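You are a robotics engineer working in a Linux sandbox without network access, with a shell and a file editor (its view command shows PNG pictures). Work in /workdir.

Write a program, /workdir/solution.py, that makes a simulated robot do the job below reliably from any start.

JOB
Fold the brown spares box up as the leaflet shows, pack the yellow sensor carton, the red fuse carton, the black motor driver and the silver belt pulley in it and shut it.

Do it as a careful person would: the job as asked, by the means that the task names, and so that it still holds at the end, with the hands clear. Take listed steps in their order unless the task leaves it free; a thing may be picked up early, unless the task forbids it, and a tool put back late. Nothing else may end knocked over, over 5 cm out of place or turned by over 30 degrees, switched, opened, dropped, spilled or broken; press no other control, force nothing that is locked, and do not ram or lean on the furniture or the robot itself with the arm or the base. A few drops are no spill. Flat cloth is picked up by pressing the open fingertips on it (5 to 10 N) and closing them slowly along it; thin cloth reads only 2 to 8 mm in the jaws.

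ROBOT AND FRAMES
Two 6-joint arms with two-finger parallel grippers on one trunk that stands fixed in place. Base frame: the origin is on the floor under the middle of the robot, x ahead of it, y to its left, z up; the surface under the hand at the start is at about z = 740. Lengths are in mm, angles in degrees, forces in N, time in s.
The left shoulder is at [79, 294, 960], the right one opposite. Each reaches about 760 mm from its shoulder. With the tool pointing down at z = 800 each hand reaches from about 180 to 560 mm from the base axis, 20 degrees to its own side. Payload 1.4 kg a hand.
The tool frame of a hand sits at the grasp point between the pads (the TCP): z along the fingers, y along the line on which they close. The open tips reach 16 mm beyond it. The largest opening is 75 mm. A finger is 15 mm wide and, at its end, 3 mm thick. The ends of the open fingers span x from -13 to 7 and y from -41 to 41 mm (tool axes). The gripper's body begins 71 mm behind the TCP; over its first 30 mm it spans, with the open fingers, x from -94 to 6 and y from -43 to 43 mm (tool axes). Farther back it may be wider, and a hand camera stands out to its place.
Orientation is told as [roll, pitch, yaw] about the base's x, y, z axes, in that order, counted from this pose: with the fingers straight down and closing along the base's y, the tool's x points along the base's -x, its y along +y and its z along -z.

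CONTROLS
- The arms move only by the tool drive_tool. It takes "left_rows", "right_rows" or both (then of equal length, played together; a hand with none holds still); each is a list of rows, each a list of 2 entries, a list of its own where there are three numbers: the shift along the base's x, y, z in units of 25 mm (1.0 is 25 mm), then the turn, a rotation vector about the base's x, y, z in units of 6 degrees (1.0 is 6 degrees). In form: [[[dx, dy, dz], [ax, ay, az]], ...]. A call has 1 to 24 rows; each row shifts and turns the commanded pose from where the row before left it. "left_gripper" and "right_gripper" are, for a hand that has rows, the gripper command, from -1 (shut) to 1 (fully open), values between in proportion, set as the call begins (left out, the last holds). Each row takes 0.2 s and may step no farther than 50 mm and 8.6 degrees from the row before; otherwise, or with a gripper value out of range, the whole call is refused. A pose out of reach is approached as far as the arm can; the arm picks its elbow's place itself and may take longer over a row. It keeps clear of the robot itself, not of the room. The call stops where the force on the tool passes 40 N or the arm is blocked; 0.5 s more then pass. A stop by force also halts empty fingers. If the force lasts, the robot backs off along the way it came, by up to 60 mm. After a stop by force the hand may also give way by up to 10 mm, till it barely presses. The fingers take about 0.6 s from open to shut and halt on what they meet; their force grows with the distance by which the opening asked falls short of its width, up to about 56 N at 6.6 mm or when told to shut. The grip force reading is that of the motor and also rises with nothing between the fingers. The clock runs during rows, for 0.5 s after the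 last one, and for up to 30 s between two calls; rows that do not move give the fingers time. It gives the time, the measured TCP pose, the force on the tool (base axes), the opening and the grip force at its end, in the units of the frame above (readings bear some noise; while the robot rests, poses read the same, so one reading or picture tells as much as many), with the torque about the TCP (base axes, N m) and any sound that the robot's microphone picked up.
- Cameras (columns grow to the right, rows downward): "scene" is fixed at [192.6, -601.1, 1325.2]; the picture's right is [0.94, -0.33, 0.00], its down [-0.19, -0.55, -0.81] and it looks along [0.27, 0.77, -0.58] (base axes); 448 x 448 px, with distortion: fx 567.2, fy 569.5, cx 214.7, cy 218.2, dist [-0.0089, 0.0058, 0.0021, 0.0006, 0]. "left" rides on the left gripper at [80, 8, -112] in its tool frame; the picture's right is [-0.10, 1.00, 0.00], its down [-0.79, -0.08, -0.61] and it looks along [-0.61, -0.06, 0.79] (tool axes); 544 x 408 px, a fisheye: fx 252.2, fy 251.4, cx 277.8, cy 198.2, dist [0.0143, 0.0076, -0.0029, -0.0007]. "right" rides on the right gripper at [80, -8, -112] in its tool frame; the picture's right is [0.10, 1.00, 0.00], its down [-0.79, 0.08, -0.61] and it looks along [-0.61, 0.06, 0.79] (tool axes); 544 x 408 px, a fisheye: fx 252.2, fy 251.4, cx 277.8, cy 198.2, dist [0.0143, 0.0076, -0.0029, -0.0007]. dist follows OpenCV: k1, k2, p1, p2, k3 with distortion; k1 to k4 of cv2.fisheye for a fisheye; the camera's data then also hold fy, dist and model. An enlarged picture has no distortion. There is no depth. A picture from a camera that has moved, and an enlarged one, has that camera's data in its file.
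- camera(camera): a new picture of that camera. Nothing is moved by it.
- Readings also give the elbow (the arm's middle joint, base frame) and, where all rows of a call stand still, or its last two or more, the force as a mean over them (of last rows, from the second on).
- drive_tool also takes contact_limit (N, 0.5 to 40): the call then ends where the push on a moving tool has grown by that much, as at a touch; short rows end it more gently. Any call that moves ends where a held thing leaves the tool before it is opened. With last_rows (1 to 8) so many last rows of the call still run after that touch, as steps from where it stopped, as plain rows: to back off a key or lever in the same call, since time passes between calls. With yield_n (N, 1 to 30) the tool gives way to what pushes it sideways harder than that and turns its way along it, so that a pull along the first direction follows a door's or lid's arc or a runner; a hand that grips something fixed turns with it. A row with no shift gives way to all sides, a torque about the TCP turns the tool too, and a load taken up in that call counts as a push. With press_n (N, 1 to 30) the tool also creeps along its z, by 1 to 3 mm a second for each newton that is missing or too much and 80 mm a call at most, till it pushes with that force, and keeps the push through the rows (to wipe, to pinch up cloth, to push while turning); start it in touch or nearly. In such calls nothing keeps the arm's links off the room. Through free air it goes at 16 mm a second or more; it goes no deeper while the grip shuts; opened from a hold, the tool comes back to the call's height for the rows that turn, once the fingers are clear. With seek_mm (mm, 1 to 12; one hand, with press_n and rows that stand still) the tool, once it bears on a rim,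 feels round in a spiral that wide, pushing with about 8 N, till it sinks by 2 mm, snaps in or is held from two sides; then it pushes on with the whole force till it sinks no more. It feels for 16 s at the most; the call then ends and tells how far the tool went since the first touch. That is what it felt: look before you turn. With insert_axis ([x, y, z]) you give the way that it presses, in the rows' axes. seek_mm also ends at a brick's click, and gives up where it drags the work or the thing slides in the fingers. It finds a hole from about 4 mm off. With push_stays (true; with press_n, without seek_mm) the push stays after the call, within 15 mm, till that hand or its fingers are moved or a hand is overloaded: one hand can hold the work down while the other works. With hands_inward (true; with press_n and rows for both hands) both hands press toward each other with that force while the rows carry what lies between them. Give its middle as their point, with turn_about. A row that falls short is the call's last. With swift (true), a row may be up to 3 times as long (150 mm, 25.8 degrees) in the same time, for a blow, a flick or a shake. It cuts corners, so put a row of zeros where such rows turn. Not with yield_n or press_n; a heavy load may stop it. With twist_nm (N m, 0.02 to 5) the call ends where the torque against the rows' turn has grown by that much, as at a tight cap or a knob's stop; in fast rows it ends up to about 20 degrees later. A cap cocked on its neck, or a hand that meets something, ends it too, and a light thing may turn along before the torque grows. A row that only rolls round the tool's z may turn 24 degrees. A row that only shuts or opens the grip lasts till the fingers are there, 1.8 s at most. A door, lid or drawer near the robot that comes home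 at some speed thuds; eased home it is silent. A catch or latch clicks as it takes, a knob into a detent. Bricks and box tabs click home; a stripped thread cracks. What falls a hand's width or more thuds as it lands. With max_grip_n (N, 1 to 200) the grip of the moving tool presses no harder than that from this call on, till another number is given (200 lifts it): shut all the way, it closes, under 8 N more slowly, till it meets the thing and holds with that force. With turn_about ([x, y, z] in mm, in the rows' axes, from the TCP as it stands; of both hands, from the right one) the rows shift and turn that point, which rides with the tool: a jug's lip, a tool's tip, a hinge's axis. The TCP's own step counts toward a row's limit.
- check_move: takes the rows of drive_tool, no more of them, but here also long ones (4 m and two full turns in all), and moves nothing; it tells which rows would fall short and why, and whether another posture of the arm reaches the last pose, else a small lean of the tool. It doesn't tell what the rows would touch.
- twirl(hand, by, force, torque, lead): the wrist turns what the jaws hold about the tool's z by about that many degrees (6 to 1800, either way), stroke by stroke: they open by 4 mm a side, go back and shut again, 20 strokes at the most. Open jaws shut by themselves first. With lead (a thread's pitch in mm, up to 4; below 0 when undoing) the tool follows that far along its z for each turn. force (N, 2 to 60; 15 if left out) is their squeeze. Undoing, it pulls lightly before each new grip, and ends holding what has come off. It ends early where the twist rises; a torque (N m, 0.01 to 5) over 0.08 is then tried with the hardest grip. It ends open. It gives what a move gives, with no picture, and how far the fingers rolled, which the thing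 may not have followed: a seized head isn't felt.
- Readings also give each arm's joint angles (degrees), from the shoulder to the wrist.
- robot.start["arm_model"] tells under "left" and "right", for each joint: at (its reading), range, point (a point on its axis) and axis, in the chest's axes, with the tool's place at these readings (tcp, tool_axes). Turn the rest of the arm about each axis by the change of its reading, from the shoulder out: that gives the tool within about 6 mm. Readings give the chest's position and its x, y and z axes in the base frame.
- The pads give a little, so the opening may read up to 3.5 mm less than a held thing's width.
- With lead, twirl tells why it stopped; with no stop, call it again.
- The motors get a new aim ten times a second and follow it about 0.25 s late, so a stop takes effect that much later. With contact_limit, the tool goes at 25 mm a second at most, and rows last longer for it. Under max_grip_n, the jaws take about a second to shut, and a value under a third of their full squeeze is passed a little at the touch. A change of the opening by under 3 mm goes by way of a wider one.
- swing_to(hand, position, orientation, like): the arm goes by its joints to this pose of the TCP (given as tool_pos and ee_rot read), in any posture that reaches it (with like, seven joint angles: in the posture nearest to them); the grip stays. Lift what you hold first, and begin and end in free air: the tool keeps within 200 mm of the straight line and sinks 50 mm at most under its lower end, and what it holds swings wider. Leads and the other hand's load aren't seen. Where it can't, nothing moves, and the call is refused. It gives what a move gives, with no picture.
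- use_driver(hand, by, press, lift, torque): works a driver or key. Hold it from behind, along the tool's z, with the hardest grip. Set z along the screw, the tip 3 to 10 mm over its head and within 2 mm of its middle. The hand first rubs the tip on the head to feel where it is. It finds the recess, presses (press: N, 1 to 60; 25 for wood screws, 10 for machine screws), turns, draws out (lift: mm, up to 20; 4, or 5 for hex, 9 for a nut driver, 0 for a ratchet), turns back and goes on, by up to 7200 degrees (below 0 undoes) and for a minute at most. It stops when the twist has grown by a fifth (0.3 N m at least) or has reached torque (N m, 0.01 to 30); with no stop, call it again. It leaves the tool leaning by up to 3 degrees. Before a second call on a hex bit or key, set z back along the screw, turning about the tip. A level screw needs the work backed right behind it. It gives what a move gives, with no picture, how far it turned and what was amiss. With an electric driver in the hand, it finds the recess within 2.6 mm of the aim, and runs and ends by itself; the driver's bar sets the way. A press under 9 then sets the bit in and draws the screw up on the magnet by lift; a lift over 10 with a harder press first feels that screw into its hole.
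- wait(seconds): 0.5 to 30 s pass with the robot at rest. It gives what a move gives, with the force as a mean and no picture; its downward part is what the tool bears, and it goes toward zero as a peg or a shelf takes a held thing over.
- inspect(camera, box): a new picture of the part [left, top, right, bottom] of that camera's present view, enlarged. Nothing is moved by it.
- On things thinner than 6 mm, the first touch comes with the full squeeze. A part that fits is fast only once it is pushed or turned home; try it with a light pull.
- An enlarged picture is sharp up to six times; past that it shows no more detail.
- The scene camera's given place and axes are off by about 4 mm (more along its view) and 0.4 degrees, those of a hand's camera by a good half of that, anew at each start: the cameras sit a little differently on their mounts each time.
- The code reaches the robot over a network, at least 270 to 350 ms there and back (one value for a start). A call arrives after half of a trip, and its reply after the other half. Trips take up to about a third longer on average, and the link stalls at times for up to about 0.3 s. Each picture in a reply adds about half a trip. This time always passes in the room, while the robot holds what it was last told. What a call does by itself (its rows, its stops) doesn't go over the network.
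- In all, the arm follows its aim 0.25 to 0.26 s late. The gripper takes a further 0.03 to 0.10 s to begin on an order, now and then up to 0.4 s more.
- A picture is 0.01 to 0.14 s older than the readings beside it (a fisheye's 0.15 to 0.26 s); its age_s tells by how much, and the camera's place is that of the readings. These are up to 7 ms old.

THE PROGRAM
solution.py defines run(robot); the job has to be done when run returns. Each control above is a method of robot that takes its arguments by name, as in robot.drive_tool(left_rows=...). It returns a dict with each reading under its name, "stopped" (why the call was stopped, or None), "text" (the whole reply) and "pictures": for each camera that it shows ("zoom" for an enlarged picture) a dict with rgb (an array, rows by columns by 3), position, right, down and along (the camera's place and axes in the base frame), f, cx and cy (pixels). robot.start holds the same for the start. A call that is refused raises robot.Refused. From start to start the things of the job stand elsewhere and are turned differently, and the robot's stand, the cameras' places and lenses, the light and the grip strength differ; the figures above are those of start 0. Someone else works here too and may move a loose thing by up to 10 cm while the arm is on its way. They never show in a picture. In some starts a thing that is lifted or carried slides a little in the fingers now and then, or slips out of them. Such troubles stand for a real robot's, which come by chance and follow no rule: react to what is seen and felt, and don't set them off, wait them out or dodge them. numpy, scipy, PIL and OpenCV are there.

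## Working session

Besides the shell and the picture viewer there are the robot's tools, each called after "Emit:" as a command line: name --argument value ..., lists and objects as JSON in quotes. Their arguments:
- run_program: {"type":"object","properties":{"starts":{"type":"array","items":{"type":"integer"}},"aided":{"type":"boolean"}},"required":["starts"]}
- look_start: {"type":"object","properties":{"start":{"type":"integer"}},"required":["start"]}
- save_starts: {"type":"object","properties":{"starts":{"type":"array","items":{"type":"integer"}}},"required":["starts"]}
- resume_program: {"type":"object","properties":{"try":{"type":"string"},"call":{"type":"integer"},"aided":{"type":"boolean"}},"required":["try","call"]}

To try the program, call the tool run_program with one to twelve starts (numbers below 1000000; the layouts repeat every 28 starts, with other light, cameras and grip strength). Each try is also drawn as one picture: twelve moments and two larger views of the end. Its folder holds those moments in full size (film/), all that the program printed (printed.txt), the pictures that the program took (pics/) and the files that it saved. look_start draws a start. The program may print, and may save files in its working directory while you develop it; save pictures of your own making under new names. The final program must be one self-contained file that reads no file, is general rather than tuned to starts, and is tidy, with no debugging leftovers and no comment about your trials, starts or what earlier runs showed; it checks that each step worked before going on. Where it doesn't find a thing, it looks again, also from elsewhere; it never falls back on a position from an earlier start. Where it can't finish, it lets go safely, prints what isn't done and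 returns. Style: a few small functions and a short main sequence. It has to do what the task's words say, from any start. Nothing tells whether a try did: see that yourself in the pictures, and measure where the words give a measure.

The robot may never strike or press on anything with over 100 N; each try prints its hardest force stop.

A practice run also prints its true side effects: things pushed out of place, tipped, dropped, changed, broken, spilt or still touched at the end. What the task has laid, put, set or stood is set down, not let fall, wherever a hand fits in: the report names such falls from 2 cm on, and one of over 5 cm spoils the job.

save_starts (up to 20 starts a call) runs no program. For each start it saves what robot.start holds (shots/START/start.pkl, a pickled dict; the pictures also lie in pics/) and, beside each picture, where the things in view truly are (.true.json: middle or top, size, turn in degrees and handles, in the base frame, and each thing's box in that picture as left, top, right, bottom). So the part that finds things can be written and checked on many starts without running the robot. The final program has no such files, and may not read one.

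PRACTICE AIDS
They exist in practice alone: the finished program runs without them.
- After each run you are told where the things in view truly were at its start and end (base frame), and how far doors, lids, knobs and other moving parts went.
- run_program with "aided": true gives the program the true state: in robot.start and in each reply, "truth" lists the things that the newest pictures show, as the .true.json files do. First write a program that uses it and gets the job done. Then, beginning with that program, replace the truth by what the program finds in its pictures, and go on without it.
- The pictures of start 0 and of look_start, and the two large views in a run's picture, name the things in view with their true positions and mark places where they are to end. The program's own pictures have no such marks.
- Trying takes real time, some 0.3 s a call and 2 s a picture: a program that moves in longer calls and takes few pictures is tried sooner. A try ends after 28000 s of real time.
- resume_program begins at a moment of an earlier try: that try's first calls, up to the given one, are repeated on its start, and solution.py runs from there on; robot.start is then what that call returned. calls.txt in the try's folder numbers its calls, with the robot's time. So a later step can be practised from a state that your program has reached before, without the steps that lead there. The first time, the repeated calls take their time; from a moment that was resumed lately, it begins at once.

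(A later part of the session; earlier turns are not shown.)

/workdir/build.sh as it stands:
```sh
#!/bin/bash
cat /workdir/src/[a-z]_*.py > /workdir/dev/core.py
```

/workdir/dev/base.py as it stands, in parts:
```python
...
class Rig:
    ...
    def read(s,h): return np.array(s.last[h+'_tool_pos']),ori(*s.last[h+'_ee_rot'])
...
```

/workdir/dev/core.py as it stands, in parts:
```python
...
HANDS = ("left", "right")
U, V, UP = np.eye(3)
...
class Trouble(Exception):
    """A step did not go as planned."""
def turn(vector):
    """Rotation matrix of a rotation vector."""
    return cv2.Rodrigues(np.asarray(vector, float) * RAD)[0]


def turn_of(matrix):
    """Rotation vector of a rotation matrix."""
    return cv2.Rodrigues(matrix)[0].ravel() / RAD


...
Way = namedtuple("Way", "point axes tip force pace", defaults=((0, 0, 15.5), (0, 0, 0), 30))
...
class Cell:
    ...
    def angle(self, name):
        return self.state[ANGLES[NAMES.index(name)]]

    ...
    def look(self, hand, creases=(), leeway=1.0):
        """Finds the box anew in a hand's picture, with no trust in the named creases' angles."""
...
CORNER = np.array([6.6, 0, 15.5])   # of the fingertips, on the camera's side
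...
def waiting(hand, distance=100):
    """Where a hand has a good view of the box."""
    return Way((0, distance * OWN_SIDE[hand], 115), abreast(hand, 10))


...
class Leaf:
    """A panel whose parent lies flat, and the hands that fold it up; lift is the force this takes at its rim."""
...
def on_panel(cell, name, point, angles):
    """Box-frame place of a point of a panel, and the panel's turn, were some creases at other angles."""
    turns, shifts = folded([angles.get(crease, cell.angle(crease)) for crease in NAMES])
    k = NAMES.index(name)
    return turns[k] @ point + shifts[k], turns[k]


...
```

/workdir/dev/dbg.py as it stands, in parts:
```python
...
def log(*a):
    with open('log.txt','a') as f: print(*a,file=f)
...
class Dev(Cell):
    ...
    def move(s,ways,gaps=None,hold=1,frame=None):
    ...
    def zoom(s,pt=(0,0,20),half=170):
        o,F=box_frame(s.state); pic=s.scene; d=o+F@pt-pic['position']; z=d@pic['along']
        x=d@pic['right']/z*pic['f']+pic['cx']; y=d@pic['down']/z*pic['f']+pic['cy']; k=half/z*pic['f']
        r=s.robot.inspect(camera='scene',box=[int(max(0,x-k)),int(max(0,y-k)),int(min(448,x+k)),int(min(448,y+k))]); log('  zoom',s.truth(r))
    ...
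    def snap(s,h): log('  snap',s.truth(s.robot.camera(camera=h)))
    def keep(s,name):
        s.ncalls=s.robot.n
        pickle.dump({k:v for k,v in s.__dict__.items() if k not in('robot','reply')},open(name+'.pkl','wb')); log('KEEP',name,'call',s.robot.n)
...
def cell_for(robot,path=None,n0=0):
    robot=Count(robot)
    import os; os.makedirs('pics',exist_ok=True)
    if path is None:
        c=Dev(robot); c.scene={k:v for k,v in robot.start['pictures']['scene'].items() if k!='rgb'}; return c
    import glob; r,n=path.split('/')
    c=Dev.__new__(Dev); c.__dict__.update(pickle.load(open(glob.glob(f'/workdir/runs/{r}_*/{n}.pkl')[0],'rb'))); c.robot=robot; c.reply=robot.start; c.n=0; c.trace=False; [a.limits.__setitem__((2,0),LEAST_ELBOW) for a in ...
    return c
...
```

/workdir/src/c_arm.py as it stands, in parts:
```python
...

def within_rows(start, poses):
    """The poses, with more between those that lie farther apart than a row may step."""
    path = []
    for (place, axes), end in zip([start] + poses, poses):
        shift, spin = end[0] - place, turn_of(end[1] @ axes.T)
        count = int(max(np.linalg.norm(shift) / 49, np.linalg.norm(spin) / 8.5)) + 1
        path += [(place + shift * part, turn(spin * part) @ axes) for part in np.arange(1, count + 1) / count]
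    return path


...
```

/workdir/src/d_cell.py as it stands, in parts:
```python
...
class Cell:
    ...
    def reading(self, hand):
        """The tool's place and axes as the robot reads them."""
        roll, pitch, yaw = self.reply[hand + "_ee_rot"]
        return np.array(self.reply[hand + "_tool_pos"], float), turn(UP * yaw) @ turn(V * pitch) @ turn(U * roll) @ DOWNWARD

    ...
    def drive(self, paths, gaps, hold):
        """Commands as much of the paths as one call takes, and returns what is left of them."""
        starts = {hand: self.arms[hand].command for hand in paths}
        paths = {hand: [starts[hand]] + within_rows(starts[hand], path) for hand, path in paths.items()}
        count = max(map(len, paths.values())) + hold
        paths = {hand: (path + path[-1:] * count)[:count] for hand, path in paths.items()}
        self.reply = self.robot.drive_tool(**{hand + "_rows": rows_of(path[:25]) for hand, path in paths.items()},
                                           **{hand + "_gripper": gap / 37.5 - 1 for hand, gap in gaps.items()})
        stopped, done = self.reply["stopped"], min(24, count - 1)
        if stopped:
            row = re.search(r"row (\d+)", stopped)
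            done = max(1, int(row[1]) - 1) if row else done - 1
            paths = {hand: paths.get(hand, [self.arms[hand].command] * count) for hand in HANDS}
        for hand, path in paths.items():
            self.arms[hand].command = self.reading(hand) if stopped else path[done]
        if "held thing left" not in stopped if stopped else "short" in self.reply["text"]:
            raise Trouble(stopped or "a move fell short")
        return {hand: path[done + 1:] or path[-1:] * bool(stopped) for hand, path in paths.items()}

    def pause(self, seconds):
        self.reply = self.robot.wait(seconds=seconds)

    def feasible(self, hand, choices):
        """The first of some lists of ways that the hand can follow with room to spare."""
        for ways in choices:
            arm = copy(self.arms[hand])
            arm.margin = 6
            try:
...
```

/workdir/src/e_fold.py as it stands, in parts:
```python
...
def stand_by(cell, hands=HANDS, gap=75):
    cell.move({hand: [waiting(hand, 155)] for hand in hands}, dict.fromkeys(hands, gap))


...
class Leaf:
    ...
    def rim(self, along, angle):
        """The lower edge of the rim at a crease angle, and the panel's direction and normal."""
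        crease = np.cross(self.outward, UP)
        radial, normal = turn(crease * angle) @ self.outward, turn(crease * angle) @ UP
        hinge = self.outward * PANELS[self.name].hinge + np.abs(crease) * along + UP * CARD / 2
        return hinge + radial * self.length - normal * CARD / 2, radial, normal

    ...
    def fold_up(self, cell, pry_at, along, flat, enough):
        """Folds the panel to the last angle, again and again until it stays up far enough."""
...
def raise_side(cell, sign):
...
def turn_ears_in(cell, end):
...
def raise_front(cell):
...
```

```bash
cd /workdir; cat src/e_fold.py; cat dev/dbg.py
```

```text
# ---------------------------------------------------------------------------- folding

OWN_SIDE = {"left": 1, "right": -1}
OTHER = {"left": "right", "right": "left"}
CORNER = np.array([6.6, 0, 15.5])   # of the fingertips, on the camera's side
HOLD = 22
SETTING_TIME = 4                    # for which a crease is held bent, so that it springs back less
CARD_IN_JAWS = 1.0                  # the opening reads more than this with card between the fingers


def abreast(hand, pitch, lean=0.0):
    """Jaws along u and the camera on the hand's own side, leaning to that side by pitch and toward u by lean."""
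    return stance(90 * OWN_SIDE[hand], pitch, lean * OWN_SIDE[hand])


def waiting(hand, distance=100):
    """Where a hand has a good view of the box."""
    return Way((0, distance * OWN_SIDE[hand], 115), abreast(hand, 10))


def stand_by(cell, hands=HANDS, gap=75):
    cell.move({hand: [waiting(hand, 155)] for hand in hands}, dict.fromkeys(hands, gap))


def press_ways(u, v, axes, force, height=75):
    """Ways that bring shut fingers down on the card and hold it on the mat with a force."""
    spot = (u, v, CARD)
    return [Way((u, v, height), axes, CORNER), Way((u, v, 16), axes, CORNER), Way(spot, axes, CORNER, pace=5),
            Way(spot, axes, CORNER, force * UP / 2), Way(spot, axes, CORNER, force)]


def slide_blank(cell, target):
    """Drags the flat blank by its two ends, under the fingertips, to a pose (x, y, yaw)."""
    start = cell.state[POSE].copy()
    spots = {"left": [(0, 160), (60, 160), (110, 100)], "right": [(0, -290), (50, -285), (100, -220)]}
    down, along, up = {}, {}, {}
    for hand in HANDS:
        paths = [[turn(UP * yaw) @ [*spot, CARD] + [x, y, 0] for x, y, yaw in np.linspace(start, target, 7)] for spot in spots[hand]]
        path, axes = max(paths, key=lambda p: min(p[0][0], 240)), abreast(hand, 10)
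        down[hand] = press_ways(*path[0][:2], axes, -7 * UP)
        along[hand] = [Way(b, axes, CORNER, 3.6 * (b - a) / (np.linalg.norm(b - a) + 0.5) - 7 * UP, 20) for a, b in zip(path, path[1:])]
        up[hand] = [Way(path[-1], axes, CORNER, -7 * UP), Way(path[-1], axes, CORNER), Way(path[-1] + 40 * UP, axes, CORNER)]
    for ways in down, along, up:
        cell.move(ways, dict.fromkeys(HANDS, 0), frame=BASE_FRAME)
    cell.forget(POSE, target, [15, 15, 5])


def place_blank(cell, target):
    """Slides the blank until it lies where both hands can work round it."""
    for _ in range(4):
        miss = target - cell.state[POSE]
        if (np.abs(miss) < [9, 15, 4]).all():
            return
        stand_by(cell)
        slide_blank(cell, target)
        stand_by(cell)
        cell.look("left", leeway=10)
        cell.look("right")


def holding(hand, lean):
    """Jaws along v and the camera toward the robot, leaning to the hand's own side."""
    return stance(180 + 20 * OWN_SIDE[hand], 0, lean * OWN_SIDE[hand])


class Holder:
    """A hand that pins the card to the mat at a spot."""

    def __init__(self, hand, u, v, axes, force):
        self.hand, self.spot, self.ways = hand, np.array([u, v, CARD]), press_ways(u, v, axes, -force * UP)

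    def hover(self):
        return {self.hand: self.ways[:1]}

    def press(self):
        return {self.hand: self.ways[1:]}

    def brace(self, force):
        return {self.hand: [self.ways[-1]._replace(force=self.ways[-1].force + force)]}

    def release(self):
        return {self.hand: self.ways[2::-1]}


class Leaf:
    """A panel whose parent lies flat, and the hands that fold it up; lift is the force this takes at its rim."""

    SPAN = 40

    def __init__(self, name, hand, holder, length, lift, pitch):
        self.name, self.hand, self.holder, self.length, self.lift, self.pitch = name, hand, holder, length, lift, pitch
        self.outward = PANELS[name].outward
        self.outer = V * np.sign(self.axes(0)[:, 1] @ self.outward)
        self.nail, self.pad = CORNER - 2.3 * self.outer, CORNER + self.SPAN / 2 * self.outer

    def axes(self, lean):
        """Jaws across the crease, leaning toward it."""
        if self.outward[0]:
            return abreast(self.hand, self.pitch, -self.outward[0] * lean)
        return stance(180, self.pitch, -self.outward[1] * lean)

    def rim(self, along, angle):
        """The lower edge of the rim at a crease angle, and the panel's direction and normal."""
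        crease = np.cross(self.outward, UP)
        radial, normal = turn(crease * angle) @ self.outward, turn(crease * angle) @ UP
        hinge = self.outward * PANELS[self.name].hinge + np.abs(crease) * along + UP * CARD / 2
        return hinge + radial * self.length - normal * CARD / 2, radial, normal

    def beside(self, along, height, lean=5, tip=CORNER, force=(0, 0, 0), pace=30):
        return Way(self.rim(along, 0)[0] + 17 * self.outward + height * UP, self.axes(lean), tip, force, pace)

    def landing(self, along, lean, tip):
        """Ways that set a fingertip on the mat beside the flat panel."""
        return [*[self.beside(along, 32, lean, tip)] * 2, self.beside(along, 14, lean, tip, pace=10),
                self.beside(along, 0, lean, tip, pace=4), self.beside(along, 0, lean, tip, -3 * UP)]

    def pry(self, cell, along, push):
        """Pushes the flat rim toward the other hand with shut fingers, and carries it up a little by friction."""
        axes, rim = self.axes(5), self.rim(along, 0)[0]
        line = (self.holder.spot - rim) * [1, 1, 0]
        inward = line / -(line @ self.outward)
        touch = Way(rim + 3 * self.outward, axes, self.nail, -3 * self.outward - 4 * UP, 10)
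        cell.move({self.hand: self.landing(along, 5, self.nail) + [touch]}, {self.hand: 0}, hold=0)
        sunk = -cell.miss(self.hand, touch)[2] * UP
        ways = [Way(rim + sunk, axes, self.nail, max(push, 7) * inward - down * UP) for down in (3, 3, 2)]
        cell.move({self.hand: ways, **self.holder.brace(-0.65 * push * inward)})
        if cell.miss(self.hand, ways[0]) @ self.outward < 10:
            ways = []
            for angle in range(0, 35, 4):
                rim, radial, normal = self.rim(along, angle)
                force = self.lift * min(angle / 13, 1) * normal + turn(np.cross(self.outward, UP) * angle) @ inward * push
                ways.append(Way(rim + sunk, self.axes(np.clip(angle - 14, 5, 16)), self.nail, force))
            cell.move({self.hand: ways})
        cell.move({self.hand: [self.beside(along, 35), self.beside(along, 75)], **self.holder.brace(0)})

    def sweep(self, along, first, last, undercut):
        """Ways that set the outer finger under the raised rim and lead the panel round its crease."""
        axes, flush, start = self.axes(-undercut), 90 - undercut, self.rim(along, first)[0]
        deepest = max(0.3 * self.length, 15)
        depth = np.clip(start[2] - 2, 4, deepest)
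        if start[2] > deepest + 5:
            outside = start + 17 * self.outward
            ways = [*[Way(outside + 20 * UP, axes, self.pad)] * 2, Way(outside - depth * UP, axes, self.pad, pace=12)]
        else:
            ways = self.landing(along, -undercut, self.pad)
            ways += [Way(self.rim(along, 0)[0] - 3 * self.outward, axes, self.pad, -5 * self.outward - 2.5 * UP, 8)] * 3
        for angle in np.linspace(first + 4, last, int(last - first) // 8 + 1):
            rim, radial, normal = self.rim(along, angle)
            reach = np.interp(angle, [flush - self.length / 3, flush + 20], [depth, deepest])
            force = np.interp(angle, [first, first + 35], [0.75, 1]) * normal
            force -= np.interp(angle, [25, 70, 95, 120], [1.25, 0, 0, 0.5]) * radial
            ways.append(Way(rim - reach * self.rim(along, max(angle, flush))[1], axes, self.pad, force * self.lift))
        return ways

    def flatten(self, cell, along, way):
        """Goes on from a way well past the upright and presses the panel flat on its parent."""
        lag = cell.insist(self.hand, way, -self.outward)
        ways = []
        for angle, force, part in zip(range(136, 177, 10), np.linspace(6, 17, 5), np.linspace(1, 0.3, 5)):
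            rim, radial, _ = self.rim(along, angle)
            ways.append(way._replace(point=rim - 14 * radial + lag * part, force=-2 * part * self.outward - force * UP))
        cell.move({self.hand: ways, **self.holder.brace(0)}, hold=3)
        cell.pause(SETTING_TIME)
        cell.move({self.hand: [each._replace(force=(0, 0, 0)) for each in (ways[2], way)]}, hold=0)

    def lead(self, cell, along, flat):
        """Leads the raised panel upright, or on till it lies flat, and lets it spring back."""
        first, last = cell.angle(self.name), 126 if flat else 92
        ways = cell.feasible(self.hand, (self.sweep(along, first, last, undercut) for undercut in (15, 10, 5, 0)))
        cell.move({self.hand: ways, **self.holder.brace(2.5 * self.outward)})
        if flat:
            self.flatten(cell, along, ways[-1])
        away = ways[-1]._replace(point=ways[-1].point + 45 * self.outward + 30 * UP, force=(0, 0, 0))
        cell.move({self.hand: [away, self.beside(along, 75)], **self.holder.brace(0)})

    def fold_up(self, cell, pry_at, along, flat, enough):
        """Folds the panel to the last angle, again and again until it stays up far enough."""
        hand, holder = self.hand, self.holder
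        cell.move({hand: [self.beside(pry_at, 75)], **holder.hover()}, dict.fromkeys(HANDS, 0))
        cell.look(holder.hand, leeway=3)
        cell.move(holder.press())
        cell.look(hand, leeway=5)
        for push in np.array([1.9, 2.1, 1.7, 2.0]) * self.lift:
            if cell.angle(self.name) < 15:
                self.pry(cell, pry_at, push)
                cell.expect(self.name, 10, 4)
                cell.look(hand, leeway=8)
            cell.move({}, {hand: self.SPAN}, hold=2)
            self.lead(cell, along, flat)
            carried = [name for name in NAMES if PANELS[name].parent == self.name]
            for name in carried:
                cell.expect(name, -35 if flat else 10, 15)
            cell.look(hand, [self.name], leeway=6)
            if cell.angle(self.name) > enough:
                return
        raise Trouble(f"the {self.name} does not come up")


def raise_side(cell, sign):
    hand = "left" if sign > 0 else "right"
    own, holder = OWN_SIDE[hand], OTHER[hand]
    holder = Holder(holder, -44 if sign > 0 else 33, -26 * own, holding(holder, 29), HOLD)
    side = "far" if sign > 0 else "near"
    Leaf(side + " side", hand, holder, 50.5, 4.0, 33).fold_up(cell, 0, 20 * own, True, 76)
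    cell.move(holder.release())


def on_panel(cell, name, point, angles):
    """Box-frame place of a point of a panel, and the panel's turn, were some creases at other angles."""
    turns, shifts = folded([angles.get(crease, cell.angle(crease)) for crease in NAMES])
    k = NAMES.index(name)
    return turns[k] @ point + shifts[k], turns[k]


def ear_ways(cell, name, hand, azimuth, first, last):
    """Ways on which the jaws twist an ear in, holding its side wall upright, and ease it back to where it will rest."""
    sign, end = np.sign(PANELS[name].outline[0])
    reach = 42 if azimuth * end > 0 else 33
    ways = []
    for angle in *np.linspace(first, last, 11), 0.8 * last, 0.6 * last - 4:
        point = on_panel(cell, name, (sign * 110, end * (73 + reach), CARD / 2), {name: min(angle, 146), PANELS[name].parent: 90})[0]
        lean = turn(U * OWN_SIDE[hand] * np.interp(angle, [10, 70], [-14, 0])) @ turn(V * -6 * sign)
        ways.append(Way(point, lean @ stance(azimuth + sign * end * angle)))
    return ways


def turn_ear_in(cell, name, hand):
    """Takes an ear loosely between the fingers and twists it in as far as the wrist goes."""
    sign, end = np.sign(PANELS[name].outline[0])
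    lasts = [last for last in (154, 144, 134, 64, 52, 40, 28) if last > cell.angle(name) + 45]
    ways = cell.feasible(hand, (ear_ways(cell, name, hand, azimuth, cell.angle(name) + ahead, last)
                                for last in lasts for ahead in (0, 12, 24) for azimuth in (90, -90)))
    top = on_panel(cell, name, (sign * 124, end * 110, CARD / 2), {})[0]
    start, rest = ways[0]._replace(point=np.r_[top[:2], ways[0].point[2]]), ways[-1]
    cell.move({hand: [start._replace(point=start.point + 42 * UP)] * 2 + [start._replace(pace=14)]}, {hand: 46})
    cell.move({}, {hand: 7}, hold=2)
    cell.move({hand: [ways[0]._replace(pace=6), *ways[1:-2]]})
    cell.pause(SETTING_TIME)
    cell.move({hand: ways[-2:]}, hold=0)
    cell.move({hand: [rest, rest, rest._replace(point=rest.point + 40 * UP, pace=20), waiting(hand)]}, {hand: 30})


def turn_ears_in(cell, end):
    worker = "left" if end == "front" else "right"
    holder = Holder(OTHER[worker], 0, 162 if end == "back" else -170, abreast(OTHER[worker], 22), 16)
    cell.move({worker: [waiting(worker)], **holder.hover()}, {holder.hand: 0})
    cell.move(holder.press())
    names = [f"{side} {end} ear" for side in ("far", "near")]
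    cell.look(worker, names, leeway=5)
    for name in names:
        for _ in range(4):
            if cell.angle(name) > 62:
                break
            turn_ear_in(cell, name, worker)
            cell.expect(PANELS[name].parent, cell.angle(PANELS[name].parent), 5)
            cell.look(worker, [name])
    cell.move(holder.release())


def roll_over(cell, leaf):
    """Rolls the inner wall over the ears with one finger while the other backs the front wall, then pinches it home."""
    span, ways = 35, []
    # front wall, roll beyond it, inward and downward force: the wall is drawn off the ears as the roll meets them
    stages = [(cell.angle("front wall"), 0, 0.5, -0.5), (70, 0, 1, -0.3), (88, 3, 1.2, 0), (91, 25, 2.8, 1.2), (91, 48, 3.5, 3),
              (91, 66, 2.5, 4.2), (90, 80, 1, 5), (88, 95, 0, 6), (88, 110, -0.5, 7), (90, 125, -0.5, 7), (90, 138, -0.5, 7)]
    for wall, over, inward, down in stages:
        angles = {"front wall": wall, "wall top": over * 0.6, "inner wall": over * 0.4}
        point = on_panel(cell, "inner wall", (0, 134.3 + np.interp(over, [90, 135], [27, 32]), 0), angles)[0]
        axes = leaf.axes(np.interp(over, [80, 135], [-26, -10]))
        ways.append(Way(point, axes, CORNER - (span / 2 + 1.5) * leaf.outer, -inward * V - down * UP, 9))
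    outside = ways[0]._replace(point=ways[0].point + 32 * V, force=(0, 0, 0), pace=30)
    cell.move({leaf.hand: [outside._replace(point=outside.point + 25 * UP), outside]}, {leaf.hand: span})
    cell.move({leaf.hand: ways}, hold=0)
    hand = leaf.hand
    cell.move({hand: [Way((0, 66, 21), leaf.axes(0), CORNER, -3 * UP, 5)]}, {hand: 24})
    cell.move({hand: [Way((0, 67, 11), leaf.axes(6), CORNER, -3 * UP, 4)]}, {hand: 29}, hold=2)
    cell.move({hand: [Way((0, 75, 12), leaf.axes(6), CORNER, pace=4)]}, {hand: 0}, hold=3)
    cell.move({hand: [Way((0, 73.3, 14), leaf.axes(0), CORNER, -4 * UP)]}, hold=3)
    cell.move({hand: [Way((0, 73.3, 20), leaf.axes(0), CORNER)] * 2 + [Way((0, 73.3, 80), leaf.axes(0), CORNER), waiting(hand)]}, {hand: 40})


def raise_front(cell):
    holder = Holder("right", -4, -38, holding("right", 24), 18)
    leaf = Leaf("front wall", "left", holder, 105.3, 2.3, 15)
    leaf.fold_up(cell, 0, 0, False, 25)
    cell.keep('wall')
    roll_over(cell, leaf)
    cell.move(holder.release())


def raise_wing(cell, sign):
    holder = Holder("left", -40 if sign > 0 else 30, -182, holding("left", 29), HOLD)
    Leaf("far wing" if sign > 0 else "near wing", "right", holder, 42.8, 4.0, 33).fold_up(cell, -205, -225, True, 85)
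    cell.move(holder.release())


def raise_flap(cell):
    holder = Holder("left", -10, -175, holding("left", 25), HOLD)
    Leaf("flap", "right", holder, 41.2, 4.6, 15).fold_up(cell, 0, 0, False, 35)
    cell.move(holder.release())
import pickle, time, re, numpy as np, cv2
from core import *
import core
np.set_printoptions(precision=1,suppress=True,linewidth=200)
def log(*a):
    with open('log.txt','a') as f: print(*a,file=f)
def I(v): return '('+','.join('%d'%round(x) for x in v)+')'
def overlay(view,state,path=None,scale=1.5):
    im=cv2.resize(view.lens['rgb'][...,::-1],None,fx=scale,fy=scale)
    for y in view.pixels(placed(state,RIM[0],RIM[2])[0]): cv2.circle(im,tuple(int(c) for c in (y+.5)*scale),0,(255,255,0),-1)
    if path: cv2.imwrite(path,im)
    return im
def short(n): return ''.join(w[0] for w in n.replace('right','near').replace('left','far').replace('lid wing','g').replace('wing','g').replace('lid flap','flap').split()).upper()
class Dev(Cell):
    trace=False; n=0
    def truth(s,r):
        t=r.get('truth') or []; last=s.__dict__.setdefault('last',{}); out=[]
        for x in t:
            if 'now' in x and 'spares' in x['name']:
                k=short(x['name'][17:])
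                if abs(x['now']-last.get(k,0))>1.9: last[k]=x['now']; out.append('%s=%.0f'%(k,x['now']))
            elif x['name']=='brown spares box':
                p=np.array([*x['centre'],(x['yaw']%360)-180,x['tilt']])
                if np.abs(p-last.get('pose',0)).max()>1.9: last['pose']=p; out.append(I(p))
        return ' '.join(out)
    def move(s,ways,gaps=None,hold=1,frame=None):
        if s.trace and len(ways)==1:
            (h,ws),=ways.items()
            if len(ws)>s.trace:
                for i in range(0,len(ws),s.trace): s.move({h:ws[i:i+s.trace]},gaps,0,frame)
                return
        try: Cell.move(s,ways,gaps,hold,frame)
        except Trouble as e:
            log('TROUBLE',e,[l[:200] for l in s.reply['text'].split('\n') if 'short' in l]); raise
        o,F=frame or box_frame(s.state); o2,F2=box_frame(s.state)
        snd=[l for l in s.reply['text'].split('\n') if re.search('sound|heard|click|thud',l)]
        log('t%.0f'%s.reply['t'],*['%s%se%s%s'%(h[0],I(w[-1].point),I((o2+F2@s.tip(h,w[-1].tip)-o)@F-w[-1].point),(' g%.2g'%s.gap(h) if .5<s.gap(h)<74 else '')+(' b%.1f'%s.borne(h) if s.arms[h].spring.any() else '')) for h,w in ways.items() if len(w)],s.truth(s.reply),*snd)
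    def drive(s,*a):
        r=Cell.drive(s,*a)
        if s.reply['stopped']: log('[left tool]')
        return r
    def update(s,hand,view,guess,leeway):
        b=s.state.copy(); Cell.update(s,hand,view,guess,leeway); s.n+=1
        overlay(view,s.state,'pics/fit%03d.jpg'%s.n)
        log(' L%d'%s.n,hand[0],view.agreeing,I(s.state[POSE]),*['%s=%.0f'%(short(n),a) for n,a,o in zip(NAMES,s.state[ANGLES],s.__dict__.setdefault('seen',np.zeros(len(NAMES)))) if abs(a-o)>1.9]); s.seen=s.state[ANGLES].copy()
        return view
    def zoom(s,pt=(0,0,20),half=170):
        o,F=box_frame(s.state); pic=s.scene; d=o+F@pt-pic['position']; z=d@pic['along']
        x=d@pic['right']/z*pic['f']+pic['cx']; y=d@pic['down']/z*pic['f']+pic['cy']; k=half/z*pic['f']
        r=s.robot.inspect(camera='scene',box=[int(max(0,x-k)),int(max(0,y-k)),int(min(448,x+k)),int(min(448,y+k))]); log('  zoom',s.truth(r))
    def note(s,n,v): pass
    def snap(s,h): log('  snap',s.truth(s.robot.camera(camera=h)))
    def keep(s,name):
        s.ncalls=s.robot.n
        pickle.dump({k:v for k,v in s.__dict__.items() if k not in('robot','reply')},open(name+'.pkl','wb')); log('KEEP',name,'call',s.robot.n)
class Count:
    def __init__(s,r): s.r=r; s.n=0; s.start=r.start; s.Refused=r.Refused
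    def __getattr__(s,k):
        def f(**kw):
            out=getattr(s.r,k)(**kw); s.n+=1; return out
        return f
def cell_for(robot,path=None,n0=0):
    robot=Count(robot)
    import os; os.makedirs('pics',exist_ok=True)
    if path is None:
        c=Dev(robot); c.scene={k:v for k,v in robot.start['pictures']['scene'].items() if k!='rgb'}; return c
    import glob; r,n=path.split('/')
    c=Dev.__new__(Dev); c.__dict__.update(pickle.load(open(glob.glob(f'/workdir/runs/{r}_*/{n}.pkl')[0],'rb'))); c.robot=robot; c.reply=robot.start; c.n=0; c.trace=False; [a.limits.__setitem__((2,0),LEAST_ELBOW) for a in c.arms.values()]; robot.n=getattr(c,'ncalls',n0)
    return c
def true_tip(c,h,tip):
    """tip place from the hand's picture, the box taken as known"""
    keep=c.state.copy(),c.doubt.copy()
    view=View(c.robot.camera(camera=h)['pictures'][h],c.arms[h].cast)
    c.doubt=np.eye(len(c.state))*1e-4; c.forget(FAULTS[h][REMAINDER],0,[15,15,15,5,5,5])
    best=None
    for dz in (0,10,20):
        for dx in (-10,0,10):
            g=c.state.copy(); g[FAULTS[h][REMAINDER]]=[dx,0,dz,0,0,0]; f=c.fit(h,view,g,0)
            if best is None or f.agreeing>best.agreeing: best=f
    c.aim_camera(h,view,best.state); c.n+=1; overlay(view,best.state,'pics/fit%03d.jpg'%c.n)
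    p,R=c.arms[h].true_pose(c.joints(h),best.state[FAULTS[h]]); o,F=box_frame(c.state)
    out='cam%d %s rem%s'%(best.agreeing,I((p+R@tip-o)@F),best.state[FAULTS[h][REMAINDER]].round(1))
    c.state,c.doubt=keep
    return out
def play(c,h):
    """true less read joint angles from the hand's picture, beyond the model, and the gravity loads"""
    keep=c.state.copy(),c.doubt.copy(); arm=c.arms[h]
    view=View(c.robot.camera(camera=h)['pictures'][h],arm.cast)
    c.doubt=np.eye(len(c.state))*1e-4; c.forget(FAULTS[h][REMAINDER],0,[1.5,1.5,1.5,.1,.1,.1]); k=FAULTS[h][:6]; c.forget(k,c.state[k],[.3,.4,.4,6,6,3])
    best=None
    for a in (0,3,-3,6):
        for b in (0,3,-3):
            g=c.state.copy(); g[k[3]]+=a; g[k[4]]+=b; f=c.fit(h,view,g,0)
            if best is None or f.agreeing>best.agreeing: best=f
    q=c.joints(h); place,axes,rates,piv=arm.forward(q); m=place-axes@[44,0,100]
    loads=np.array([np.cross(m-piv[j],-0.0118*UP)@rates[3:,j] for j in (3,4,5)])
    out=best.agreeing,(best.state-keep[0])[k],loads,q-arm.joints
    c.state,c.doubt=keep
    return out
```

```bash
cd /workdir; ls runs | tail -8; ls runs/067*; cat lg; ./lg | cut -c1-200 | head -120
```

```text
060_start10
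061_start10
062_start10
063_start10
064_start10
065_start10
066_start10
067_start10
calls.txt
ears.pkl
film
film.png
front.pkl
log.txt
pics
printed.txt
sides.pkl
solution.py
wall.pkl
#!/bin/bash
d=$(ls -d /workdir/runs/* | tail -1); echo $d; sed 's/  */ /g; s/ *$//' $d/log.txt | tail -n ${1:-1000} | tr '\n' '|'; echo; ls $d/pics 2>/dev/null | grep zoom.png | sed 's/.png//' | tr '\n' ' '
/workdir/runs/067_start10
t54 l(152,0,75)e(2,1,5) r(-44,-26,75)e(-1,-2,-4)| L1 r 224 (401,61,1)|t58 r(-44,-26,3)e(-8,-1,-1) b0.9| L2 l 164 (400,58,1)|t62 l(138,0,0)e(8,1,-1) b1.0|t64 l(134,0,-1)e(3,0,1) b0.9 r(-44,-26,3)e(-6,3
173_zoom 218_zoom 
```

View /workdir/start0/pics/000_scene.png

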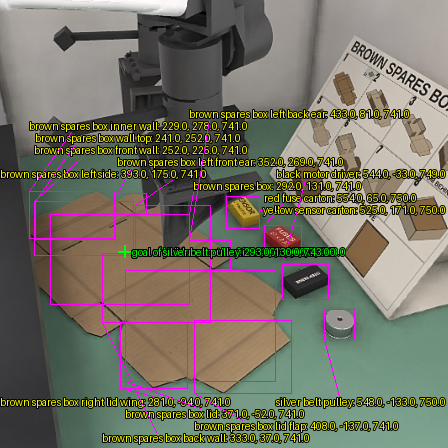

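```bash
cd /workdir; git init -q 2>/dev/null; printf 'runs\nshots\npics\nstart0\ntmp/*.png\n__pycache__\n' > .gitignore; git add -A >/dev/null 2>&1; git -c user.name=me -c user.email=me@x commit -qm "state at 067" ; 
python3 - <<'E'
import re
p='src/e_fold.py'; s=open(p).read()
s=s.replace('''            force -= np.interp(angle, [25, 70, 95, 120], [1.25, 0, 0, 0.5]) * radial
''','''            force *= np.interp(angle, [flush, flush + 20], [1, 1.3 if self.eared else 1])
            force -= np.interp(angle, [25, 70, 95, 120], [1.25, 0, 0, 0 if self.eared else 0.5]) * radial
''')
s=s.replace('''            rim, radial, _ = self.rim(along, angle)
            ways.append(way._replace(point=rim - 14 * radial + lag * part, force=-2 * part * self.outward - force * UP))
''','''            rim, radial, normal = self.rim(along, angle)
            push = force * normal if self.eared else -2 * part * self.outward - force * UP
            ways.append(way._replace(point=rim - 12 * radial + lag * part, force=push))
''')
s=s.replace('''        self.outward = PANELS[name].outward
''','''        self.outward, self.eared = PANELS[name].outward, name.endswith("side")
''')
s=s.replace("fold_up(cell, 0, 20 * own, True, 76)","fold_up(cell, 0, 20 * own, True, 84)")
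open(p,'w').write(s)
p='src/d_cell.py'; s=open(p).read()
s=s.replace('''if "held thing left" not in stopped if stopped else "short" in self.reply["text"]:''','''if not re.search("held thing left|blocked", stopped) if stopped else "short" in self.reply["text"]:''')
s=s.replace('''return {hand: path[done + 1:] or path[-1:] * bool(stopped) for hand, path in paths.items()}''','''return {hand: path[done + 1:] or path[-1:] * bool(stopped) for hand, path in paths.items()}''')
open(p,'w').write(s)
E
grep -h "blocked" runs/06*/log.txt | head -5; grep -l "blocked" runs/06*/calls.txt | head; tail -5 runs/067_start10/calls.txt | cut -c1-300
```

```text
T 8 9 stopped in row 5 (right hand): the arm was blocked
T 3 9 stopped in row 5 (right hand): the arm was blocked
T -2 9 stopped in row 5 (right hand): the arm was blocked
T -6 9 stopped in row 5 (right hand): the arm was blocked
TROUBLE stopped in row 6 (left hand): the arm was blocked (hand on something outside); the commanded pose is now the measured one []
179 443.5 s camera
180 447.1 s drive_tool
181 447.4 s camera
182 451.0 s drive_tool
183 453.6 s drive_toolbash: git: command not found
```

```bash
cd /workdir; rm -f .gitignore; python3 - <<'E'
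p='src/d_cell.py'; s=open(p).read()
a=s.index("        stopped, done = self.reply[\"stopped\"], min(24, count - 1)")
b=s.index("    def pause(self")
s=s[:a]+'''        stopped, done = self.reply["stopped"], min(24, count - 1)
        if not stopped:
            for hand, path in paths.items():
                self.arms[hand].command = path[done]
            if "short" in self.reply["text"]:
                raise Trouble("a move fell short")
            return {hand: path[done + 1:] for hand, path in paths.items()}
        row = re.search(r"row (\\d+)", stopped)
        row = int(row[1]) if row else done
        rest = {hand: paths[hand][max(row, 2):] or paths[hand][-1:] if hand in paths else [self.arms[hand].command] for hand in HANDS}
        for hand in HANDS:
            self.arms[hand].command = self.reading(hand)
            if "blocked" in stopped and hand in stopped:
                rest[hand] = [between(self.reading(hand), rest[hand][-1], 0.85)]
        if "held thing left" not in stopped and not ("blocked" in stopped and row >= count - 1 - hold):
            raise Trouble(stopped)
        return rest

'''+s[b:]
open(p,'w').write(s)
p='src/c_arm.py'; s=open(p).read()
s=s.replace('''def within_rows(start, poses):
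    """The poses, with more between those that lie farther apart than a row may step."""
    path = []
    for (place, axes), end in zip([start] + poses, poses):
        shift, spin = end[0] - place, turn_of(end[1] @ axes.T)
        count = int(max(np.linalg.norm(shift) / 49, np.linalg.norm(spin) / 8.5)) + 1
        path += [(place + shift * part, turn(spin * part) @ axes) for part in np.arange(1, count + 1) / count]
    return path
''','''def between(start, end, part):
    return start[0] + (end[0] - start[0]) * part, turn(turn_of(end[1] @ start[1].T) * part) @ start[1]


def within_rows(start, poses):
    """The poses, with more between those that lie farther apart than a row may step."""
    path = []
    for a, b in zip([start] + poses, poses):
        count = int(max(np.linalg.norm(b[0] - a[0]) / 49, np.linalg.norm(turn_of(b[1] @ a[1].T)) / 8.5)) + 1
        path += [between(a, b, part) for part in np.arange(1, count + 1) / count]
    return path
''')
open(p,'w').write(s)
p='src/e_fold.py'; s=open(p).read()
s=s.replace("HOLD = 22","HOLD = 19")
open(p,'w').write(s)
E
mkdir -p bak; cp -r src bak/src_068; ./build.sh; cat > solution.py <<'E'
import sys; sys.path.insert(0,'/workdir/dev')
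from dbg import *
def run(robot):
    c=cell_for(robot,'037/flat')
    raise_side(c,1); raise_side(c,-1); c.keep('sides')
    turn_ears_in(c,'front'); turn_ears_in(c,'back'); c.keep('ears')
    raise_front(c)
    stand_by(c); c.snap('left'); c.zoom(); c.keep('front')
E
python3 -c "import sys; sys.path.insert(0,'dev'); import dbg"
```

```text
(no output)
```

Emit:
resume_program --try "037_start10" --call 26 --aided true

```text
start 10: the program ran to its end; ended at 398 s after 127 calls; force stops 0; side effects: none; picture: runs/068_start10/film.png
truly, at the start (base frame, mm): brown spares box middle [367.0, 24.0, 741.0], turned 157.0 degrees; yellow sensor carton middle [565.0, 170.0, 750.0], turned 21.0 degrees; brown spares box inside top [367.0, 22.0, 743.0], turned 157.0 degrees; red fuse carton middle [617.0, 71.0, 750.0], turned 158.0 degrees; black motor driver middle [631.0, -19.0, 749.0], turned -92.0 degrees; silver belt pulley middle [624.0, -140.0, 750.0], turned -59.0 degrees; yellow plug middle [303.0, -431.0, 746.0], turned -90.0 degrees; yellow plug middle [303.0, -471.0, 746.0], turned -90.0 degrees; yellow plug middle [303.0, -391.0, 746.0], turned -90.0 degrees; yellow plug middle [303.0, -511.0, 746.0], turned -90.0 degrees; brown spares box right front ear middle [307.0, 161.0, 741.0], turned to -0.0 degrees (shut 90.0, open 0.0); brown spares box right side middle [267.0, 67.0, 741.0], turned to -0.0 degrees (shut 90.0, open 0.0); yellow lead middle [460.0, -432.0, 743.0]; yellow lead middle [460.0, -472.0, 743.0]; brown spares box front wall middle [408.0, 118.0, 741.0], turned to -0.0 degrees (shut 90.0, open 0.0); brown spares box wall top middle [419.0, 144.0, 741.0], turned to -0.0 degrees (shut 90.0, open 0.0)
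truly, at the end (base frame, mm): brown spares box middle [419.0, 61.0, 741.0], turned -180.0 degrees; yellow sensor carton middle [582.0, 172.0, 750.0], turned 14.0 degrees; brown spares box inside top [419.0, 60.0, 743.0], turned -180.0 degrees; red fuse carton middle [617.0, 71.0, 750.0], turned 158.0 degrees; black motor driver middle [631.0, -19.0, 749.0], turned -92.0 degrees; silver belt pulley middle [624.0, -140.0, 750.0], turned -59.0 degrees; brown spares box wall top middle [418.0, 169.0, 785.0], turned to 54.0 degrees (shut 90.0, open 0.0); brown spares box inner wall middle [418.0, 143.0, 793.0], turned to 63.4 degrees (shut 90.0, open 0.0); brown spares box front wall middle [418.0, 154.0, 762.0], turned to 51.5 degrees (shut 90.0, open 0.0); brown spares box lid middle [420.0, -138.0, 741.0], turned to -0.0 degrees (shut 90.0, open 0.0); brown spares box back wall middle [419.0, -41.0, 742.0], turned to 0.0 degrees (shut 90.0, open 0.0); brown spares box right front ear middle [364.0, 135.0, 767.0], turned to 87.3 degrees (shut 90.0, open 0.0); brown spares box right back ear middle [364.0, -15.0, 767.0], turned to 84.0 degrees (shut 90.0, open 0.0); brown spares box left back ear middle [475.0, -20.0, 766.0], turned to 73.4 degrees (shut 90.0, open 0.0); brown spares box left front ear middle [472.0, 135.0, 766.0], turned to 88.6 degrees (shut 90.0, open 0.0); brown spares box right lid wing middle [321.0, -142.0, 742.0], turned to 0.3 degrees (shut 90.0, open 0.0)
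truly, parts that move: brown spares box right front ear turns from 90 (shut) to 0 (open) degrees: -0 at the start, -78.9 to 145 on the way, 87.3 at the end; brown spares box right side turns from 90 (shut) to 0 (open) degrees: -0 at the start, -0 to 161.4 on the way, 89.9 at the end; brown spares box front wall turns from 90 (shut) to 0 (open) degrees: -0 at the start, -1.4 to 90.5 on the way, 51.5 at the end; brown spares box wall top turns from 90 (shut) to 0 (open) degrees: -0 at the start, -0.1 to 97.1 on the way, 54 at the end; brown spares box inner wall turns from 90 (shut) to 0 (open) degrees: 0 at the start, -0.6 to 116.1 on the way, 63.4 at the end; brown spares box lid turns from 90 (shut) to 0 (open) degrees: -0 at the start, -0.2 to 0.6 on the way, -0 at the end; brown spares box back wall turns from 90 (shut) to 0 (open) degrees: 0 at the start, -0.8 to 0.5 on the way, 0 at the end; brown spares box right lid wing turns from 90 (shut) to 0 (open) degrees: 0 at the start, 0 to 0.4 on the way, 0.3 at the end
```

```bash
cd /workdir; ./lg
```

```text
/workdir/runs/068_start10
t54 l(152,0,75)e(2,1,5) r(-44,-26,75)e(-1,-2,-4)| L1 r 224 (401,61,1)|t57 r(-44,-26,3)e(-8,0,-1) b0.9| L2 l 167 (400,58,1)|t61 l(138,0,0)e(7,1,-1) b1.0|t63 l(134,0,-1)e(3,1,1) b0.9 r(-44,-26,3)e(-7,2,0) b0.9|t66 l(128,0,26)e(2,1,-2) b0.9 FS=28|t68 l(152,0,75)e(-2,1,-6) r(-44,-26,3)e(-6,1,-1) b0.9 FS=9| L3 l 149 (402,55,1) FS=7|t70|t79 l(64,20,31)e(-13,2,-1) g40 b0.7 r(-44,-26,3)e(-8,4,0) b0.9 FS=136 FFE=-3 FBE=-3|t81 l(46,20,6)e(-6,0,9) g40 b1.0 r(-44,-26,3)e(-6,5,0) b0.9 FS=155 FFE=-54 FBE=-54|t88 l(64,20,31)e(8,-3,8) g40 FS=104 FFE=-44 FBE=-44|t90 l(152,20,75)e(1,-1,5) g40 r(-44,-26,3)e(-7,4,0) b0.9 FS=94| L4 l 183 (401,59,1) FS=93 FFE=-42 FBE=-41|t93 r(-44,-26,75)e(4,4,2)|t98 r(-152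,0,75)e(-1,1,-1) l(33,26,75)e(-2,1,-4)| L5 l 212 (400,62,1) FS=95 FFE=-44|t101 l(33,26,3)e(-4,-1,-2) b0.9 FS=92| L6 r 111 (400,63,1)|t105 r(-138,0,0)e(-14,-5,-2) b1.2|t107 r(-134,0,-2)e(1,-7,-1) b0.9 l(33,26,3)e(-4,-4,-3) b0.9 (409,62,741,0,0)|t110 r(-128,0,25)e(1,-7,-4) b0.9 NS=28|t112 r(-152,0,75)e(1,0,1) l(33,26,3)e(-3,-1,-2) b0.9 NS=9| L7 r 111 (402,64,1) NS=10|t114|t123 r(-64,-20,31)e(8,-4,0) g40 b0.6 l(33,26,3)e(-5,-2,-3) b0.9 NS=130 FS=90|t125 r(-46,-20,6)e(4,-1,8) g40 b1.0 l(33,26,3)e(-5,-2,-2) b0.9 NS=161 NBE=-76 NFE=-76|t132 r(-64,-20,31)e(1,3,-1) g40 NS=124 NBE=-44 NFE=-44|t134 r(-152,-20,75)e(1,0,-1) g40 l(33,26,3)e(-5,-2,-2) b0.9 NS=94| L8 r 139 (403,62,1) NS=93 NFE=-42 NBE=-42|t137 l(33,26,75)e(4,0,1)|KEEP sides call 62|t142 l(0,100,115)e(-1,0,0) r(0,-170,75)e(-2,0,2)|t144 r(0,-170,3)e(-4,-2,-4) b0.8| L9 l 212 (405,61,1) NFE=-45 NBE=-44|t149 l(106,100,28)e(1,0,4) g46|t150 FFE=-36|t159 l(61,39,27)e(1,-1,4) g6.5 FFE=147|t166 l(42,74,28)e(0,-1,4) g6.2 FFE=85|t171 l(0,100,115)e(-1,1,-1) g30| L10 l 167 (404,60,2) FS=90 FFE=84|t177 l(-106,100,28)e(-1,0,2) g46|t179|t184 l(-51,99,28)e(-4,4,0) g6.6 NFE=44 NS=92|t191 l(-65,110,28)e(0,2,0) g6.6 NFE=23|t194 l(0,100,115)e(3,0,3) g30 NFE=10| L11 l 165 (404,61,1) NFE=10|t203 l(-75,109,28)e(-1,0,0) g46|t205|t214 l(-66,46,27)e(1,-3,-1) g7.5 (412,63,742,0,0) NFE=145|t221 l(-51,74,28)e(0,3,-2) g6.8 (413,65,742,-1,0) NFE=85 NS=89|t226 l(0,100,115)e(-1,1,0) g30| L12 l 166 (406,63,1) NS=91 NFE=87|t230 r(0,-170,75)e(0,1,0)|t231 r(0,-100,115)e(-1,3,1) l(0,162,75)e(2,5,3)|t234 l(0,162,3)e(-4,3,-6) b0.8| L13 r 212 (408,63,0)|t238 r(109,-100,28)e(1,-1,3) g46|t240 FBE=-41|t248 r(61,-39,27)e(1,2,3) g6.7 FBE=146|t256 r(42,-74,28)e(-5,-1,-3) g6.4 FBE=84|t260 r(0,-100,115)e(-2,-1,-4) g30| L14 r 191 (408,64,0) FBE=84|t266 r(-108,-100,28)e(0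,0,3) g46|t267|t273 r(-46,-92,28)e(-2,-5,1) g7 NBE=54|t279 r(-60,-108,28)e(-1,-2,-2) g6.7 NBE=29|t282 r(0,-100,115)e(2,0,3) g29 NBE=20| L15 r 168 (409,63,0) NBE=20|t291 r(-70,-108,28)e(-1,0,1) g46|t292|t298 r(-66,-46,27)e(-1,4,-1) g6.3 (416,64,742,0,0) NBE=149|t306 r(-51,-74,28)e(-1,-3,-5) g6.4 NBE=84 NS=86|t311 r(0,-100,115)e(-2,-1,-3) g30| L16 r 181 (411,62,0) NS=88 NBE=87|t314 l(0,162,75)e(1,2,1)|KEEP ears call 117|t318 l(0,199,75)e(0,0,1) r(-4,-38,75)e(-1,-1,-2)| L17 r 222 (410,62,1)|t322 r(-4,-38,3)e(1,-1,2) b0.9 FBE=82 FS=92| L18 l 158 (412,63,1)|t326 l(0,185,0)e(-5,2,-3) b0.8|t328 l(0,182,-3)e(-6,1,0) b0.9 r(-4,-38,3)e(-4,-1,-2) b0.9|t331 l(0,167,53)e(5,-32,-2) b-0.0|t333 l(0,199,75)e(2,2,-1) r(-4,-38,3)e(-4,0,-1) b0.9| L19 l 150 (413,63,1)|t335|t343 l(0,76,77)e(0,-15,4) g40 b-0.0 r(-4,-38,3)e(-5,0,-2) b0.9|t345 l(0,199,75)e(0,0,1) g40 r(-4,-38,3)e(-5,0,-2) b0.9| L20 l 150 (411,62,1)|t349 l(0,185,0)e(-5,3,-3) b0.9|t351 l(0,182,-3)e(-5,2,0) b0.9 r(-4,-38,3)e(-3,0,-2) b0.9|t354 l(0,167,53)e(-6,-5,-2) b0.7 (417,62,741,0,0) IW=14 WT=16 FBE=79 FW=17|t356 l(0,199,75)e(2,2,-1) r(-4,-38,3)e(-4,0,-2) b0.9 IW=-1 WT=2 FW=2| L21 l 147 (413,62,1) FW=3|t358|t366 l(0,76,77)e(-2,-6,4) g40 b0.5 r(-4,-38,3)e(-5,0,-2) b0.9 IW=6 WT=10 FBE=76 FW=88 FFE=90 NFE=89|t369 l(0,199,75)e(-2,-2,0) g40 r(-4,-38,3)e(-5,0,-2) b0.9 IW=1 WT=4 FW=42 NFE=83| L22 l 155 (412,60,1) FW=41 WT=6|KEEP wall call 141|t372 l(0,174,56)e(-4,1,-1) g35|t378 l(0,47,30)e(-9,-2,-4) g35 b0.8 WT=90 FW=90 IW=51 NFE=92 NS=89|t380 l(0,66,21)e(-9,0,-1) g24 b0.7 IW=59 WT=97 NFE=90|t382 l(0,67,11)e(-7,-1,3) g29 b1.2|t384 l(0,75,12)e(-5,-3,4) g9 (419,61,742,0,0) IW=113 WT=67|t386 l(0,73,14)e(-4,0,2) g8.2 b1.1 IW=116 WT=64|t390 l(0,100,115)e(-1,0,-2) g40 IW=63 WT=54 FW=52 NFE=87|t393 r(-4,-38,75)e(2,2,0) FBE=73|t397 l(0,155,115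)e(-2,0,-2) r(0,-155,115)e(-3,0,-2)| snap| zoom|KEEP front call 153|
194_zoom 
```

```bash
cd /workdir; cat > solution.py <<'E'
import sys; sys.path.insert(0,'/workdir/dev')
from dbg import *
def roll(cell, leaf):
    span, ways = 35, []
    stages = [(cell.angle("front wall"), 0, 0.5, -0.5), (70, 0, 1, -0.3), (88, 3, 1.2, 0), (91, 25, 2.8, 1.2), (91, 48, 3.5, 3),
              (91, 66, 2.5, 4.2), (90, 80, 1, 5), (88, 95, 0, 6), (88, 110, -0.5, 7), (90, 125, -0.5, 7), (90, 138, -0.5, 7)]
    for wall, over, inward, down in stages:
        angles = {"front wall": wall, "wall top": over * 0.6, "inner wall": over * 0.4}
        point = on_panel(cell, "inner wall", (0, 134.3 + np.interp(over, [90, 135], [27, 32]), 0), angles)[0]
        axes = leaf.axes(np.interp(over, [80, 135], [-26, -10]))
        ways.append(Way(point, axes, CORNER - (span / 2 + 1.5) * leaf.outer, -inward * V - down * UP, 9))
    outside = ways[0]._replace(point=ways[0].point + 32 * V, force=(0, 0, 0), pace=30)
    cell.move({leaf.hand: [outside._replace(point=outside.point + 25 * UP), outside]}, {leaf.hand: span})
    cell.move({leaf.hand: ways}, hold=0)
    hand = leaf.hand
    cell.move({hand: [Way((0, 66, 21), leaf.axes(0), CORNER, -3 * UP, 5)]}, {hand: 24})
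    cell.move({hand: [Way((0, 68, 15), leaf.axes(4), CORNER, -4 * UP, 4)]}, {hand: 20}, hold=2)
    cell.move({hand: [Way((0, 72, 12), leaf.axes(4), CORNER, -8 * UP, 3)]}, {hand: 13}, hold=2)
    cell.move({hand: [Way((0, 73.3, 8), leaf.axes(2), CORNER, -12 * UP, 3)]}, {hand: 9.5}, hold=2)
    log('grip',cell.reply['left_finger_force'])
    cell.move({hand: [Way((0, 73.3, 4), leaf.axes(2), CORNER, -20 * UP, 3)]}, hold=2)
    cell.zoom((0,70,30),70)
    cell.move({hand: [Way((0, 73.3, 14), leaf.axes(0), CORNER)] * 2 + [Way((0, 73.3, 80), leaf.axes(0), CORNER), waiting(hand)]}, {hand: 40})
def run(robot):
    c=cell_for(robot,'068/wall')
    c.snap('left'); c.look('left',['front wall'],leeway=8)
    leaf = Leaf("front wall", "left", None, 105.3, 2.3, 15)
    roll(c,leaf)
    c.snap('left'); c.zoom()
E
```

```text
(no output)
```

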